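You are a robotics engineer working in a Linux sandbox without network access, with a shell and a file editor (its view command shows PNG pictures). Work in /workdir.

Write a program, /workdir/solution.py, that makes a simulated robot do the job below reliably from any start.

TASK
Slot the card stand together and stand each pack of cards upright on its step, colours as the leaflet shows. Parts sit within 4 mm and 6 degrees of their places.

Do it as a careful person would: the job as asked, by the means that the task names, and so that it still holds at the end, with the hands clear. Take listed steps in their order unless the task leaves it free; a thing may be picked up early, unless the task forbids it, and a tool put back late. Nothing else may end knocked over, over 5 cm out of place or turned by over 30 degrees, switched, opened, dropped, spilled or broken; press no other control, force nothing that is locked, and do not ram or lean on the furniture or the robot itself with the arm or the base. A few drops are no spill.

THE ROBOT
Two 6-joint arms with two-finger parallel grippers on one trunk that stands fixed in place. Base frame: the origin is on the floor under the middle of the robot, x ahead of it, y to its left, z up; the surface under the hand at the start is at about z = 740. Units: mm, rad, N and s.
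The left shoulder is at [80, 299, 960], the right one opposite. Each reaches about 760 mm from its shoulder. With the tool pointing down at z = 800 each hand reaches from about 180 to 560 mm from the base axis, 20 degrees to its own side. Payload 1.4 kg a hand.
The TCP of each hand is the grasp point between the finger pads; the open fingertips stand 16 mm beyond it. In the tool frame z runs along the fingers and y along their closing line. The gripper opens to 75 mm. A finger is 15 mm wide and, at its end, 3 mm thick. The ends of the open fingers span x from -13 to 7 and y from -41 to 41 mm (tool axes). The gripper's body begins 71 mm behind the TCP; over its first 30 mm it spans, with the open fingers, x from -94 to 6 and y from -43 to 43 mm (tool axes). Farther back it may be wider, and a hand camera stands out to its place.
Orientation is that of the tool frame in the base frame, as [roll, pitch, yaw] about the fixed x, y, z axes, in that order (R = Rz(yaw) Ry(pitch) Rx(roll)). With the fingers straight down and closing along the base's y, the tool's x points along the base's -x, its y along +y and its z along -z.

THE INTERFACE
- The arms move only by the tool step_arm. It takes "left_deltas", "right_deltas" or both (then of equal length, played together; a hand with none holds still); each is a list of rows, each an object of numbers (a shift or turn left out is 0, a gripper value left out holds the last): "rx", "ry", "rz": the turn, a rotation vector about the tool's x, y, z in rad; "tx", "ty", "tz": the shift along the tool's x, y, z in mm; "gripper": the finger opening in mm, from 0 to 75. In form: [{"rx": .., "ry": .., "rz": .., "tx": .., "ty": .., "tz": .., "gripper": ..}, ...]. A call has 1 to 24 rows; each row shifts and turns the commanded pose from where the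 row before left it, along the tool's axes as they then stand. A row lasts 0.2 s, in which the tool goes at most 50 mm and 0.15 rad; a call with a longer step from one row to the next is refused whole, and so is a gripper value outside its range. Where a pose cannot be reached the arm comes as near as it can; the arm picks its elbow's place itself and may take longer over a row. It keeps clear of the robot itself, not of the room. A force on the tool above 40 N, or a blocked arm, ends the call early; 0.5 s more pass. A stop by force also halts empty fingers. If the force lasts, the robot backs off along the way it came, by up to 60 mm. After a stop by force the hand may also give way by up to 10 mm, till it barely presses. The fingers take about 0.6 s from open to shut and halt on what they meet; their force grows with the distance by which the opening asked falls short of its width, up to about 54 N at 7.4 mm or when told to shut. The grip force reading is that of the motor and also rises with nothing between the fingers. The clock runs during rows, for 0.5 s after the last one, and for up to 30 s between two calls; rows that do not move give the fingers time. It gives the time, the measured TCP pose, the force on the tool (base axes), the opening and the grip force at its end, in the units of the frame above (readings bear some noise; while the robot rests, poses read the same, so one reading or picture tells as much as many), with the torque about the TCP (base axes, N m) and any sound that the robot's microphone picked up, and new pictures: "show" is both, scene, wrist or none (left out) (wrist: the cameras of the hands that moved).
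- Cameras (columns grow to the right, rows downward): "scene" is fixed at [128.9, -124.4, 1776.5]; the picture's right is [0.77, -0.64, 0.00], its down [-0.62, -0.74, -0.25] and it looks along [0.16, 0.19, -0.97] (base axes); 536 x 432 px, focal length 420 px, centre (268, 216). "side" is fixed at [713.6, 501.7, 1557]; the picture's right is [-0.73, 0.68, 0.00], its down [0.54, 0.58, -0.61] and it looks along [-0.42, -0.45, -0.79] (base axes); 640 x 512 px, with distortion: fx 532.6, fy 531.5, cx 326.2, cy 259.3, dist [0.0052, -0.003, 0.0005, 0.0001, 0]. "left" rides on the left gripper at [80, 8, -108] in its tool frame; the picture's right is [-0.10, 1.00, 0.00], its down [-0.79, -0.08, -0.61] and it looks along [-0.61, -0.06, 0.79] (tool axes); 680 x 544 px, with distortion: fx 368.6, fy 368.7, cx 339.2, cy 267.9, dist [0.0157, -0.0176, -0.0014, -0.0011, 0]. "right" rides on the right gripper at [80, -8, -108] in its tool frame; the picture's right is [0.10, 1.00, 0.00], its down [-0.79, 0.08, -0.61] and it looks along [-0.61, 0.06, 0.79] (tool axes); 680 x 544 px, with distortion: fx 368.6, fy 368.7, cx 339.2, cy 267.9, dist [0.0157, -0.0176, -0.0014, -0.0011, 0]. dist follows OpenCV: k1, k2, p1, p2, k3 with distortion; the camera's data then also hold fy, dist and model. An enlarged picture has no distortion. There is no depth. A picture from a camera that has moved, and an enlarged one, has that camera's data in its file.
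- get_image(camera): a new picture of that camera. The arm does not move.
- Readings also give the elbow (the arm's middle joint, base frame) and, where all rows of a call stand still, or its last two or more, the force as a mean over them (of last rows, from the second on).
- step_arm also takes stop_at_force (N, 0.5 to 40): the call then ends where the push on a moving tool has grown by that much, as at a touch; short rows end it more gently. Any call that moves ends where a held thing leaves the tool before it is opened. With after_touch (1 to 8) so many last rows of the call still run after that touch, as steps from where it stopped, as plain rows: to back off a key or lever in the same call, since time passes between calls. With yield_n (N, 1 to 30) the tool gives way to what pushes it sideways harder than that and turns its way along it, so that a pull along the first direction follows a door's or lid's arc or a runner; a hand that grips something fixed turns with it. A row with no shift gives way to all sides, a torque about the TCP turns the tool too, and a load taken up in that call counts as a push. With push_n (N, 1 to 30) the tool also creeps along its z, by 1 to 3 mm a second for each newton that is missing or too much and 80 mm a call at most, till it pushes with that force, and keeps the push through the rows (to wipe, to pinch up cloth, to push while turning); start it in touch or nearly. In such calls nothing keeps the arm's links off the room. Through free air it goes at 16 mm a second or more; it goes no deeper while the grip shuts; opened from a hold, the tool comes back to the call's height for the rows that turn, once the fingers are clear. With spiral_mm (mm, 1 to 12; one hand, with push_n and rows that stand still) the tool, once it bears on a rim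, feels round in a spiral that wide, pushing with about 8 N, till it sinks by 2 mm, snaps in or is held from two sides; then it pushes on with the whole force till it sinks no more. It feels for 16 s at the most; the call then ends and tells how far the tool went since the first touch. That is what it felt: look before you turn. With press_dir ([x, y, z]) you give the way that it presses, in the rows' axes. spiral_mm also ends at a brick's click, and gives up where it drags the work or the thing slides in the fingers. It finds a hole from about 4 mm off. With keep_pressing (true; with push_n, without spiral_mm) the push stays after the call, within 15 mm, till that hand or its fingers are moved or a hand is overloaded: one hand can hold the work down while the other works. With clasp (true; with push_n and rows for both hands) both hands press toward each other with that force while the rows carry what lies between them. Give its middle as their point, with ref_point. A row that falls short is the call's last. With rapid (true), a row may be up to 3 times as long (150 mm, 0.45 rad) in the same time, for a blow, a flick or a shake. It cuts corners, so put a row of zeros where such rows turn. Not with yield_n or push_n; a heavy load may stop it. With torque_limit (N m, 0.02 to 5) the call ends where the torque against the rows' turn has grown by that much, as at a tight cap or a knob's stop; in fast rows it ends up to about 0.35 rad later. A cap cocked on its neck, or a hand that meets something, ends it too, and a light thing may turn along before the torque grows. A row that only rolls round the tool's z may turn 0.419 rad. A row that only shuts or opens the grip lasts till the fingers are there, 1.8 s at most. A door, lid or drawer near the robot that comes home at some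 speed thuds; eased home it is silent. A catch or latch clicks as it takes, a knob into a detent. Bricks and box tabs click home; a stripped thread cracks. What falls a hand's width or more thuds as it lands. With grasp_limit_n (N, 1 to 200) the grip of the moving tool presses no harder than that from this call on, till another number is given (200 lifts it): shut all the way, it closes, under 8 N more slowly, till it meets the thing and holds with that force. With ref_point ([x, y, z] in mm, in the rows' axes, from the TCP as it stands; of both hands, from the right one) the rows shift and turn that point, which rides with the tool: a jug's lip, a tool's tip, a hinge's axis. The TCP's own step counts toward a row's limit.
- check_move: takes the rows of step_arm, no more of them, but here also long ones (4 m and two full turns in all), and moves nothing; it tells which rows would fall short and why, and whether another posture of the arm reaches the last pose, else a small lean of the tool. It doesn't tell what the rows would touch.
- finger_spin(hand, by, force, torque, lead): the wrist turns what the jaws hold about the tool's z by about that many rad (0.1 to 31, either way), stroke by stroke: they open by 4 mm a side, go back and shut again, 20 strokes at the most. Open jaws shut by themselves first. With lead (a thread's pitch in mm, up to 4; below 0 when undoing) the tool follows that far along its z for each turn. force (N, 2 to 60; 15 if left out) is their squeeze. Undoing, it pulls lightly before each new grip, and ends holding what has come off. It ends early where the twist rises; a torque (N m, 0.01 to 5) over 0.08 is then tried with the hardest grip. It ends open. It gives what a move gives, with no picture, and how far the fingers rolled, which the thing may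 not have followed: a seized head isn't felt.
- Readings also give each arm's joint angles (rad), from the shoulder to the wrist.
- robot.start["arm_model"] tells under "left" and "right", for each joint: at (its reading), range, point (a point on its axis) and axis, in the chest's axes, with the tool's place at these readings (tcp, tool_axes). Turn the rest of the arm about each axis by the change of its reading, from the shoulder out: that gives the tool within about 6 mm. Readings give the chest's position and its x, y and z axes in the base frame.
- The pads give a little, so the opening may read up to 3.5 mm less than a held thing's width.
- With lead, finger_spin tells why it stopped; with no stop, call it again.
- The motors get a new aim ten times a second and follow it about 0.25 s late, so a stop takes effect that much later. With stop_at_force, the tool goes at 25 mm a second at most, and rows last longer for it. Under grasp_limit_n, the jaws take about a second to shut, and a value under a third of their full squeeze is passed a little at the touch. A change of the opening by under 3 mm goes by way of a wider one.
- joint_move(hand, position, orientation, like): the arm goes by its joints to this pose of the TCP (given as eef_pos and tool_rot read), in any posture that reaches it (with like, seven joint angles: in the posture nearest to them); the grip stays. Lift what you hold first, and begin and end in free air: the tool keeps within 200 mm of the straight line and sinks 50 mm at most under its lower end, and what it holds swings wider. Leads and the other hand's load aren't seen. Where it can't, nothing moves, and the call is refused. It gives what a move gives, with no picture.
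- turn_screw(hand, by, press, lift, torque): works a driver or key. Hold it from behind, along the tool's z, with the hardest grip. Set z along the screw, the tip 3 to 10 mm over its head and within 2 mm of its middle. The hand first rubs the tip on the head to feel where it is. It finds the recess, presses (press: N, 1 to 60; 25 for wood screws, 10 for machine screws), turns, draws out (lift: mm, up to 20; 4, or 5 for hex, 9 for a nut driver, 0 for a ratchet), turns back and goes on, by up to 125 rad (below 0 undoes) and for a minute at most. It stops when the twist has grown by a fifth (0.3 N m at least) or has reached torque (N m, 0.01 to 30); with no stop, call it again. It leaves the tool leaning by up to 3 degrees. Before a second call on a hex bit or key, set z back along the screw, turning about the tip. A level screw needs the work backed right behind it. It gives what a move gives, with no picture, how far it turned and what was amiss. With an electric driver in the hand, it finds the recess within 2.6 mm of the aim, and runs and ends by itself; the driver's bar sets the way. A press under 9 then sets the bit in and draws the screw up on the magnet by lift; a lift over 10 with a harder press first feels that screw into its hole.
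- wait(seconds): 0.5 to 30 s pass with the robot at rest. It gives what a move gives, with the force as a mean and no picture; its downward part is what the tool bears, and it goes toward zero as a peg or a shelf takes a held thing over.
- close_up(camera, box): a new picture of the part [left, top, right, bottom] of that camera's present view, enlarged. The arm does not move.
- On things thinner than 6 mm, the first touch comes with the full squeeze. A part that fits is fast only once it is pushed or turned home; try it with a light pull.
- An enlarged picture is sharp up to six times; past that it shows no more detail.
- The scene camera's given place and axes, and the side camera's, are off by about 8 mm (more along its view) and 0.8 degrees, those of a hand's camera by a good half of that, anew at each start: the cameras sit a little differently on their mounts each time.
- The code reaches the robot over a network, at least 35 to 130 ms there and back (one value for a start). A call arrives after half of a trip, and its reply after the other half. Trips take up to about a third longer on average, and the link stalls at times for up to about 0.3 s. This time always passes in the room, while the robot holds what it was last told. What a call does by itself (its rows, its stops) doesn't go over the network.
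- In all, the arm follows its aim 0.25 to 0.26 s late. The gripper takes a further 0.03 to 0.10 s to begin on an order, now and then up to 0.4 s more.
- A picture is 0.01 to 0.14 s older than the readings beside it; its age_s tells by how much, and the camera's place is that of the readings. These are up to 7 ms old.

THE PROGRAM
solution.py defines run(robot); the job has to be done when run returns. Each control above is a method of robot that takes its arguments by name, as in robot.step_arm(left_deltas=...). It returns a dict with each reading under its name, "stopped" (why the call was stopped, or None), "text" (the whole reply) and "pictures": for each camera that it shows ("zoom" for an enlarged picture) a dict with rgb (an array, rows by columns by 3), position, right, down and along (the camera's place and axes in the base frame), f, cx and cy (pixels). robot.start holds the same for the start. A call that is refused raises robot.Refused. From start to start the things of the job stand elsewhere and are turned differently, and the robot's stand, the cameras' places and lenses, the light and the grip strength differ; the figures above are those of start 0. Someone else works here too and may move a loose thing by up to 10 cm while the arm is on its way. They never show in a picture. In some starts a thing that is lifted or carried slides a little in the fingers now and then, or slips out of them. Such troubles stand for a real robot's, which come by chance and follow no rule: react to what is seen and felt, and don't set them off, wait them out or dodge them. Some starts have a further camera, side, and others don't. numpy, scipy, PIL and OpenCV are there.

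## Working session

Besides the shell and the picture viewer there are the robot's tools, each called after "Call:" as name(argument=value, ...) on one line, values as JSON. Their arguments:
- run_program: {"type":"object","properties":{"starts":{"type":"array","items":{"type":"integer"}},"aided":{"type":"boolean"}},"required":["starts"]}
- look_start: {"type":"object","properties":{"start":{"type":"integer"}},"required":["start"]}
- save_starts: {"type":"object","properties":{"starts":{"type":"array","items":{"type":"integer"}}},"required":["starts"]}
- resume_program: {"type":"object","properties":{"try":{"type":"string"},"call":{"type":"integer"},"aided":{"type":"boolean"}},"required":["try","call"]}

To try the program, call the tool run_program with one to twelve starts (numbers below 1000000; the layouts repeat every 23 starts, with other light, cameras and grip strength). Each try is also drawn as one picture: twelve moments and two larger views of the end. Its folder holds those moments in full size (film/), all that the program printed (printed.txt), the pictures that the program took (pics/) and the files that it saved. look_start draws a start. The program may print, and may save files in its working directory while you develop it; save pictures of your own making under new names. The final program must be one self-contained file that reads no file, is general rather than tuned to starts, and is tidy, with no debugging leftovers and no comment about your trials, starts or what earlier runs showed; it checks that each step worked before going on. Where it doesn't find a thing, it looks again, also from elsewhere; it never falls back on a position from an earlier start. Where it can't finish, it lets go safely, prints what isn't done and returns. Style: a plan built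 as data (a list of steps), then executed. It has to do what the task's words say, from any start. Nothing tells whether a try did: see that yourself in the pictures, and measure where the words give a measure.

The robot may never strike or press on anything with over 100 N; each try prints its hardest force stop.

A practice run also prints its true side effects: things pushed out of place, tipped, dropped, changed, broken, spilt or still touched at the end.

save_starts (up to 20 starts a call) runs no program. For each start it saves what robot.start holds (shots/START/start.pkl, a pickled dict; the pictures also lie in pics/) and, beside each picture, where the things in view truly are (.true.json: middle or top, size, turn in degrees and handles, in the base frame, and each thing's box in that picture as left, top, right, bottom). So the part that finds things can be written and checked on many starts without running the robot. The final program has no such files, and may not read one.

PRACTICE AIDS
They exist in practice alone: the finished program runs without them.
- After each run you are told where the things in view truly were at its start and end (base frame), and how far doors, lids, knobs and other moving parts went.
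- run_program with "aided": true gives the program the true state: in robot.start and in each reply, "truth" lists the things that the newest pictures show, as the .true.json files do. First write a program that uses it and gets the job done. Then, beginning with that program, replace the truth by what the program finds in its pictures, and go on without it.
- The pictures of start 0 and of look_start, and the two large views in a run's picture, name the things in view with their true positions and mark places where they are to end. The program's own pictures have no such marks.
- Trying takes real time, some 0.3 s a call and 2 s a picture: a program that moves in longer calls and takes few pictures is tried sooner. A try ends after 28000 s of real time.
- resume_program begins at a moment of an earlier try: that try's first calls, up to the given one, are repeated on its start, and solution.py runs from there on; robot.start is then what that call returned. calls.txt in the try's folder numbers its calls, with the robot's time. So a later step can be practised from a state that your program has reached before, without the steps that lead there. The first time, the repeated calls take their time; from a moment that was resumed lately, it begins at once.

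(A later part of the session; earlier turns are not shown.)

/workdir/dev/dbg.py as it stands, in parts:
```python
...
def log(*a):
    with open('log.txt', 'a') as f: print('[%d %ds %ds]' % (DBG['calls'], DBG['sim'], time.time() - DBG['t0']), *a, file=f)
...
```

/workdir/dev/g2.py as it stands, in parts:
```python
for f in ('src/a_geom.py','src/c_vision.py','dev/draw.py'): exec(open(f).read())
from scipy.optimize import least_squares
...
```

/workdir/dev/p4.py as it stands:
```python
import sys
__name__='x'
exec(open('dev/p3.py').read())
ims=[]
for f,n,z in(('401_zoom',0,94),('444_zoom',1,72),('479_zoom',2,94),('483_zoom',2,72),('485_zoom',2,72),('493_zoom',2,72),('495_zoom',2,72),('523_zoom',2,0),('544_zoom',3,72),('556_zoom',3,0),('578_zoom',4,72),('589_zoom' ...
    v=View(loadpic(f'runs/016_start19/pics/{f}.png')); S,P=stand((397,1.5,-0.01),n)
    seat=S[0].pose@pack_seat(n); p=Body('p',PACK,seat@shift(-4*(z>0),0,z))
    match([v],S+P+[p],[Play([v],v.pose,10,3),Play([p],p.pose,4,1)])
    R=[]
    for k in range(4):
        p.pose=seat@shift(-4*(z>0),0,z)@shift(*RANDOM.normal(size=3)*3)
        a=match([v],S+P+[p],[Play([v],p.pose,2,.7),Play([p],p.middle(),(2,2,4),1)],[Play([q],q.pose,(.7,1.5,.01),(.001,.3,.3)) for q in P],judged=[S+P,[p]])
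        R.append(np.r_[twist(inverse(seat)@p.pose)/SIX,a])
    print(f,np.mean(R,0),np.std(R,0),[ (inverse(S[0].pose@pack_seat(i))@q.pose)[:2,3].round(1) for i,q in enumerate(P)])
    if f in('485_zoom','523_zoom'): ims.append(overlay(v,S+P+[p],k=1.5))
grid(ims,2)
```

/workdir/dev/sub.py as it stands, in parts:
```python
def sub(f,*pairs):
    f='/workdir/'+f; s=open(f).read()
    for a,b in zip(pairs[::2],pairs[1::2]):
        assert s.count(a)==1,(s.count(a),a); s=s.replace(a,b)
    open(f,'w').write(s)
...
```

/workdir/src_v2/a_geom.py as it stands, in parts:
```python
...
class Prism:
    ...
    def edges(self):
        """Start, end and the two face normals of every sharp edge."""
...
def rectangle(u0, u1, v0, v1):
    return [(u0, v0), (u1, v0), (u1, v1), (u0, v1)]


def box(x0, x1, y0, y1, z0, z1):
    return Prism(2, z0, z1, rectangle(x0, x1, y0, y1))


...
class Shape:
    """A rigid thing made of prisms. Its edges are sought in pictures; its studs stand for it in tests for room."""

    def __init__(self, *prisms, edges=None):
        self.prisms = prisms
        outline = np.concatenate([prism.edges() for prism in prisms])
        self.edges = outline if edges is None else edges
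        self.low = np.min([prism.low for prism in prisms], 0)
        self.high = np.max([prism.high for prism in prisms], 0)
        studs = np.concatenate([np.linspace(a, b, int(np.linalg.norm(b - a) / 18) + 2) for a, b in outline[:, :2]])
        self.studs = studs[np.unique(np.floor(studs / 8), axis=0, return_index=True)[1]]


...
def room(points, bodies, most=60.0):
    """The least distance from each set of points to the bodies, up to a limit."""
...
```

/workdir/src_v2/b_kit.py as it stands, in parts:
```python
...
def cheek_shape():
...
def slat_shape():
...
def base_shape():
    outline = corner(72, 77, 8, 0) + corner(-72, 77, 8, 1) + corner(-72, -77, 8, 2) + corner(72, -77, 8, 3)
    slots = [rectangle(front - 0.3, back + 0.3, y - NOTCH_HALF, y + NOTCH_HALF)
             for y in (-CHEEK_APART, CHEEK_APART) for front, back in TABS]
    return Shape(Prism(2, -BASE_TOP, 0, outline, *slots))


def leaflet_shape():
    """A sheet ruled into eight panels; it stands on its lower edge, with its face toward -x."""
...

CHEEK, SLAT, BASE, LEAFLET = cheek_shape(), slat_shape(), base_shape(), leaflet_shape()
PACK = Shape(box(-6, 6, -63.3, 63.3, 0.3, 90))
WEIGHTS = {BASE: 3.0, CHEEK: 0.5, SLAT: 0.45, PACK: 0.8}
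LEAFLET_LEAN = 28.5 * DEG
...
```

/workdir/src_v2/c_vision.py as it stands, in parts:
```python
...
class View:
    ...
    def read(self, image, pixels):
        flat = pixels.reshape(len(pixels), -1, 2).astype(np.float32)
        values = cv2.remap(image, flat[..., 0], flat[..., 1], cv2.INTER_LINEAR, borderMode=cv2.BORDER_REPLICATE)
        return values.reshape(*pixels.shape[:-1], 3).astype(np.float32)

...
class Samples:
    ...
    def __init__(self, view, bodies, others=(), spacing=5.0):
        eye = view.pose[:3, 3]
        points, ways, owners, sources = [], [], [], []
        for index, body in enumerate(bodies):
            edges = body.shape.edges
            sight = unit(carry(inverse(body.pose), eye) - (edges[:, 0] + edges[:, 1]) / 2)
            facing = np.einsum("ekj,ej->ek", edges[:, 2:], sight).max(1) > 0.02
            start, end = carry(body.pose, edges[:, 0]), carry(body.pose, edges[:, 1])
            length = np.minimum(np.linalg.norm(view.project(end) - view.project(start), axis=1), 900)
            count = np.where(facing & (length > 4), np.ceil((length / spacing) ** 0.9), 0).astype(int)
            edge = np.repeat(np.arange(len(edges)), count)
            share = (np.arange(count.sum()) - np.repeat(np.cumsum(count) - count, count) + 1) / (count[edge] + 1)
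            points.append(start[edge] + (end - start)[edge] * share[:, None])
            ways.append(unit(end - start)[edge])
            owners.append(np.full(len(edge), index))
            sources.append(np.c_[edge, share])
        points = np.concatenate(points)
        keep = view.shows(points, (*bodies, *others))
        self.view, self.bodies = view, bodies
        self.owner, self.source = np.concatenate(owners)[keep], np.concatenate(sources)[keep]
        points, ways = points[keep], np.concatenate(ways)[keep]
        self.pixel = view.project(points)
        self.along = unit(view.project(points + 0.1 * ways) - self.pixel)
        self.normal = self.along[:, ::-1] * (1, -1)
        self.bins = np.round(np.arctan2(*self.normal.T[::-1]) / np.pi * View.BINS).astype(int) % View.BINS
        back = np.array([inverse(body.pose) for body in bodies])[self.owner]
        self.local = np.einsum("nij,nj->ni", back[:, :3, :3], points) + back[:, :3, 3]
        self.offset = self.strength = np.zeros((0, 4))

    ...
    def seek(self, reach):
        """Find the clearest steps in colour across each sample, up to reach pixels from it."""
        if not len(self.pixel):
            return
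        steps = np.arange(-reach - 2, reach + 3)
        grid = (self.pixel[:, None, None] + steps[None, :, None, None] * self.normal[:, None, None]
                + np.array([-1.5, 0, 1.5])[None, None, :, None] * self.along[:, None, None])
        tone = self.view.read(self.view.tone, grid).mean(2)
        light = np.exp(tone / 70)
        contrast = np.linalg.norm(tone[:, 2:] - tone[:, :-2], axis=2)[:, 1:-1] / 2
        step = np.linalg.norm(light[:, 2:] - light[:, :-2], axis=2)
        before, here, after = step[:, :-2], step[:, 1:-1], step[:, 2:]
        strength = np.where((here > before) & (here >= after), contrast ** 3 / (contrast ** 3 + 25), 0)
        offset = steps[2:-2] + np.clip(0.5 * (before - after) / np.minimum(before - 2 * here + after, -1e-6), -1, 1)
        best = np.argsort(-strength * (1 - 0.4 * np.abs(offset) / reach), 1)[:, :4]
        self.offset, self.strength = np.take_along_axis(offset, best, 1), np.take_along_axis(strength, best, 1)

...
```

View /workdir/v/a.png

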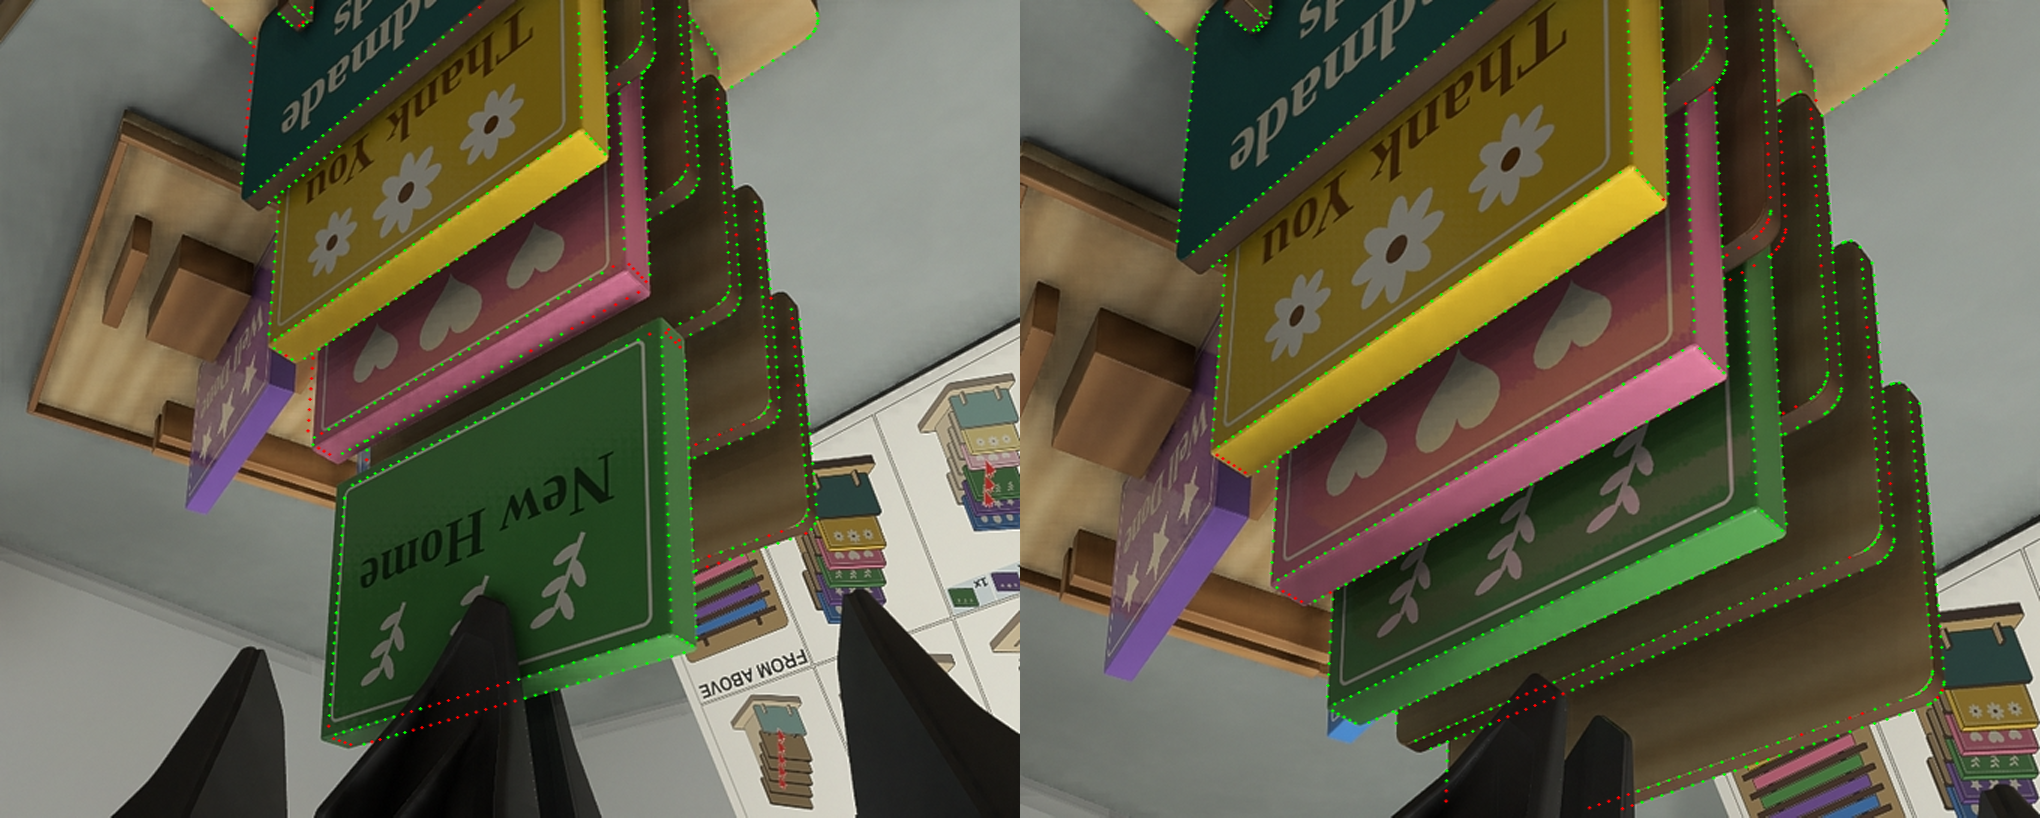

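```bash
cd /workdir && sed -i "s#f='/workdir/'+f#f='/workdir/'+(f if '/' in f else 'src/'+f)#" dev/sub.py && python3 - <<'E'
exec(open('dev/sub.py').read())
sub('b_kit.py','''CHEEK, SLAT, BASE, LEAFLET = cheek_shape(), slat_shape(), base_shape(), leaflet_shape()
PACK = Shape(box(-6, 6, -63.3, 63.3, 0.3, 90))
''','''def pack_shape():
    """A block with a light border printed on its front."""
    block, frame = box(-6, 6, -63.3, 63.3, 0.3, 90), rectangle(-58.2, 58.2, 4.7, 85.7)
    border = [((-6.3, *frame[k - 1]), (-6.3, *frame[k]), (-1, 0, 0), (0, 0, 0)) for k in range(4)]
    return Shape(block, edges=np.r_[block.edges(), border])


CHEEK, SLAT, BASE, LEAFLET, PACK = cheek_shape(), slat_shape(), base_shape(), leaflet_shape(), pack_shape()
''')
sub('a_geom.py','''    """A rigid thing made of prisms. Its edges are sought in pictures; its studs stand for it in tests for room."""
''','''    """A rigid thing made of prisms. Its edges are sought in pictures; its studs stand for it in tests for room.

    An edge whose second face normal is zero is a light line printed on the first face.
    """
''')
sub('c_vision.py','''points, ways, owners, sources = [], [], [], []''','''points, ways, owners, printed = [], [], [], []''',
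'''sources.append(np.c_[edge, share])''','''printed.append(~edges[edge, 3].any(1))''',
'''self.owner, self.source = np.concatenate(owners)[keep], np.concatenate(sources)[keep]''','''self.owner, self.printed = np.concatenate(owners)[keep], np.concatenate(printed)[keep]''',
'''        """Find the clearest steps in colour across each sample, up to reach pixels from it."""
        if not len(self.pixel):
            return
        steps = np.arange(-reach - 2, reach + 3)
''','''        """Find the clearest steps in colour, or light lines, across each sample, up to reach pixels from it."""
        def change(level):
            line = np.maximum(level[:, 2:-2] - np.maximum(level[:, :-4], level[:, 4:]), 0)
            return np.linalg.norm(np.where(self.printed[:, None, None], line, level[:, 3:-1] - level[:, 1:-3]), axis=2)

        if not len(self.pixel):
            return
        steps = np.arange(-reach - 3, reach + 4)
''',
'''        light = np.exp(tone / 70)
        contrast = np.linalg.norm(tone[:, 2:] - tone[:, :-2], axis=2)[:, 1:-1] / 2
        step = np.linalg.norm(light[:, 2:] - light[:, :-2], axis=2)
''','''        contrast, step = change(tone)[:, 1:-1] / 2, change(np.exp(tone / 70))
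''','steps[2:-2] +','steps[3:-3] +')
E
python3 dev/p4.py | sed 's/array//g'
```

```text
401_zoom [-1.46 -5.86 92.53  0.44 -1.51 -0.73  0.87] [0.02 0.04 0.02 0.   0.01 0.01 0.  ] []
444_zoom [-5.36  0.97 71.42  0.17 -0.32  0.23  0.83] [0.19 0.14 0.14 0.   0.07 0.03 0.  ] [([-1.4,  1.4])]
479_zoom [-0.1  -6.04 94.81 -1.11 -1.36 -0.79  0.89] [0.22 0.16 0.15 0.01 0.06 0.04 0.  ] [([-3.2,  2.7]), ([-1.3, -0.3])]
483_zoom [-11.2    1.7   74.05  -0.98  -1.75  -0.49   0.87] [0.12 0.13 0.1  0.   0.03 0.05 0.  ] [([-1.6,  2. ]), ([-0.4, -0.5])]
485_zoom [-13.26   4.48  75.75   0.12  -0.68   0.46   0.88] [0.08 0.05 0.06 0.   0.02 0.04 0.  ] [([-1.8,  2.1]), ([-0.3, -0.6])]
493_zoom [-13.43   6.47  75.22  -0.92  -0.49   0.17   0.87] [0.16 0.13 0.14 0.01 0.04 0.04 0.  ] [([-2. ,  2.3]), ([-1. ,  0.5])]
495_zoom [-13.29   2.32  72.68   0.06   0.41  -0.3    0.88] [0.08 0.08 0.07 0.01 0.03 0.04 0.  ] [([-1.8,  2.3]), ([-1.2,  0.7])]
523_zoom [-1.08  0.73 -0.95 -0.43 -0.52 -0.46  0.91] [1.1  0.81 0.55 0.19 0.27 0.25 0.  ] [([-2.4,  2.5]), ([-2.5,  1.9])]
544_zoom [-9.06  3.38 74.74 -0.25 -1.77 -0.09  0.87] [0.13 0.06 0.1  0.01 0.04 0.02 0.  ] [([-2. ,  1.5]), ([-1.8,  1. ]), ([-2.4,  1.7])]
556_zoom [-0.95  0.3  -0.68 -0.21 -0.72 -0.1   0.89] [0.79 0.53 0.37 0.14 0.23 0.15 0.  ] [([-2.1,  1.5]), ([-2. ,  0.9]), ([-2.7,  1.6])]
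578_zoom [-8.52  1.59 75.14  0.75 -1.4   1.53  0.89] [0.3  0.14 0.18 0.02 0.1  0.03 0.  ] [([-2.6,  0.4]), ([-2.3,  0.4]), ([-3. ,  1.2]), ([-2.4,  1. ])]
589_zoom [ 1.2   0.27 -0.42  0.01 -0.22  0.14  0.92] [1.09 0.94 0.73 0.27 0.23 0.4  0.01] [([-0.5,  1.6]), ([-1.4,  1.3]), ([-1.8,  1.5]), ([-1.3,  0.8])]
```

View /workdir/v/a.png

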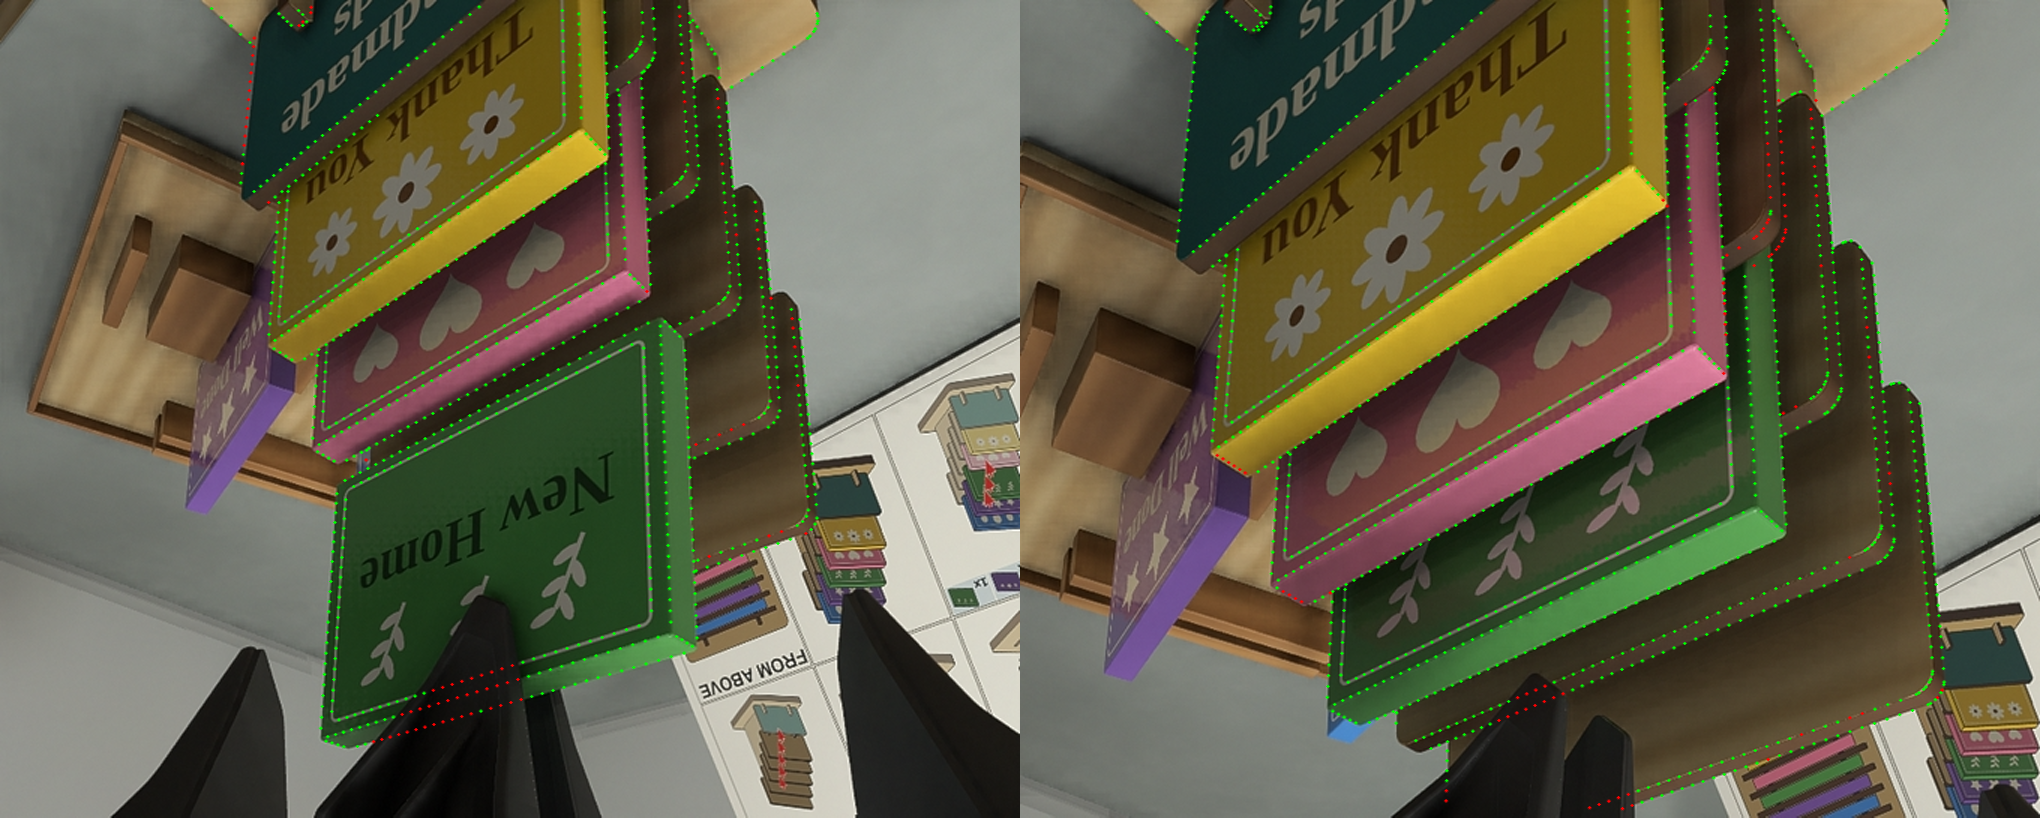

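```bash
cd /workdir && cat > dev/shares.py <<'E'
import sys,glob,re,numpy as np,collections
def nums(l,k=1): return np.array([float(x) for x in re.findall(r'\[([^\]]*)\]',l)[k].split()])
A=collections.defaultdict(list); U=[]
for r in sys.argv[1:]:
  for d in glob.glob('/workdir/runs/%s*/log.txt'%r):
    L=[l for l in open(d) if l.startswith('[')]; st='bear'
    for a,b in zip(L,L[1:]):
        if 'STEP' in a: st=[k for k in('base','cheek','slat','pack','') if k in a][0]
        if ' shot ' in a:
            k='locate' if 'located' in b else 'watch' if 'hold' in b or 'watch' in b else 'other'
            A[st,k].append(nums(a).max())
            if k=='locate': U.append(np.linalg.norm(nums(b)/nums(b,2)))
for k,v in sorted(A.items()): print(k,len(v),np.percentile(v,[0,2,10,50]).round(2))
print('surprise',np.percentile(U,[50,90,99,100]).round(2))
E
python3 dev/shares.py 015 016; python3 dev/rep.py 016 | cut -c1-170; grep -c gripped runs/016*/log.txt
```

```text
('base', 'locate') 115 [0.72 0.77 0.88 0.94]
('base', 'other') 1 [0.94 0.94 0.94 0.94]
('bear', 'locate') 72 [0.8  0.85 0.88 0.92]
('bear', 'other') 126 [0.61 0.64 0.77 0.91]
('cheek', 'locate') 96 [0.79 0.82 0.84 0.91]
('cheek', 'watch') 248 [0.8  0.83 0.92 0.96]
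('pack', 'locate') 167 [0.67 0.73 0.77 0.85]
('pack', 'other') 1 [0.45 0.45 0.45 0.45]
('pack', 'watch') 415 [0.5  0.69 0.75 0.88]
('slat', 'locate') 285 [0.7  0.77 0.81 0.88]
('slat', 'watch') 721 [0.64 0.75 0.84 0.94]
surprise [0.6  1.09 1.82 2.24]
start0 steps 120 112 78 74 67 67 74 78 78 58 | match min 0.67 p10 0.81 
start1 steps 159 85 73 72 73 79 94 82 86 90 108 86 115 111 | match min 0.73 p10 0.83 
     in slat 2 from the front [190 469s 861s]    hold moved [ 2.06  0.52 -7.74 -1.23  0.56 -0.15] base [408.81   0.57] 0.36
     in slat 5 from the front [297 720s 1110s]    hold moved [ 0.45 -1.02 -9.12  0.08  0.47  0.22] base [406.43  -1.37] 0.79
     stand its pack on step 2 [395 974s 2300s] TRUE move card pack tray [ 513. -234.  756.  -78.] [ 510. -234.  756.  -78.]
     stand its pack on step 4 [469 1164s 2493s]    hold moved [ 4.81 -0.39 -7.3   0.77  1.75 -0.44] base [406.88  -0.  ] 0.78
     stand its pack on step 5 [513 1288s 2611s]    hold moved [ 4.18 -0.06 -8.79  0.74  1.46  0.31] base [405.78  -0.56] 1.02
start3 steps 67 77 58 74 68 74 79 68 110 108 109 137 115 108 | match min 0.65 p10 0.77 
     stand its pack on step 3 [411 995s 2356s]    hold moved [ 8.09 -4.88 -4.59 -1.14 -1.12 -1.08] base [408.74 -16.24] 0.69
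     stand its pack on step 3 [421 1026s 2390s]    hold moved [-6.96  1.84  3.44 -0.25  0.78  0.24] base [408.39 -16.36] 0.56
start6 steps 66 74 90 73 74 68 76 72 72 94 84 82 86 96 | match min 0.69 p10 0.85 
start7 steps 64 90 66 77 72 72 78 94 77 76 103 113 87 92 | match min 0.77 p10 0.82 
start8 steps 61 100 80 68 70 70 74 77 75 71 0 | match min 0.63 p10 0.83 
start9 steps 56 98 118 69 80 102 101 31 | match min 0.66 p10 0.84 
start12 steps 146 100 68 74 84 80 106 66 75 98 91 82 87 86 | match min 0.71 p10 0.82 
     stand its pack on step 3 [432 1062s 2417s]    hold moved [ 6.88 -4.6  -4.14 -0.99 -0.16 -1.12] base [385.93 -14.79] 0.65
start15 steps 68 104 119 70 78 71 85 84 102 21 | match min 0.77 p10 0.86 
start16 steps 123 62 90 91 85 67 75 76 110 78 72 87 86 79 | match min 0.68 p10 0.79 
     in slat 5 from the front [298 701s 1096s]    hold moved [ 2.7  -1.95 -7.94 -2.3   0.19 -0.05] base [366.82   1.63] 1.01
start18 steps 65 | match min 0.72 p10 0.77 
start19 steps 119 128 75 79 74 74 81 79 78 90 108 163 87 92 | match min 0.62 p10 0.74 
      set out the base [44 73s 72s]    TEXT ['stopped in row 11 (right hand): the held thing left the tool; the commanded pose is now the measured one']
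      set out the base [44 73s 72s] TROUBLE the base slipped out of the fingers
     stand its pack on step 1 [354 860s 1233s]    hold moved [ 3.15 -1.39 -9.66  1.11  0.24  0.25] base [398.5   -0.29] -0.58
     stand its pack on step 3 [428 1059s 2381s]    hold moved [ 7.78 -2.21 -3.72  0.1   1.47  0.02] base [398.46   1.25] -0.51
     stand its pack on step 3 [438 1091s 2420s]    hold moved [-1.19 -8.37  1.63 -4.05  0.89 -0.31] base [396.9    3.79] -0.85
     stand its pack on step 3 [447 1119s 2460s]    hold moved [-3.08 -7.36  0.86 -4.77  1.65  0.03] base [397.1   2.3] -0.58
     stand its pack on step 3 [458 1153s 2503s]    hold moved [-0.29 -2.76 -0.83 -2.69  0.    0.25] base [397.09   2.59] -0.58
     stand its pack on step 5 [519 1321s 2666s]    hold moved [ 1.89  1.01 -7.68  0.64  0.47 -1.18] base [396.4    1.73] -0.2
runs/016_start0/log.txt:9
runs/016_start1/log.txt:13
runs/016_start12/log.txt:13
runs/016_start15/log.txt:9
runs/016_start16/log.txt:13
runs/016_start18/log.txt:0
runs/016_start19/log.txt:13
runs/016_start3/log.txt:13
runs/016_start6/log.txt:13
runs/016_start7/log.txt:13
runs/016_start8/log.txt:9
runs/016_start9/log.txt:7
```

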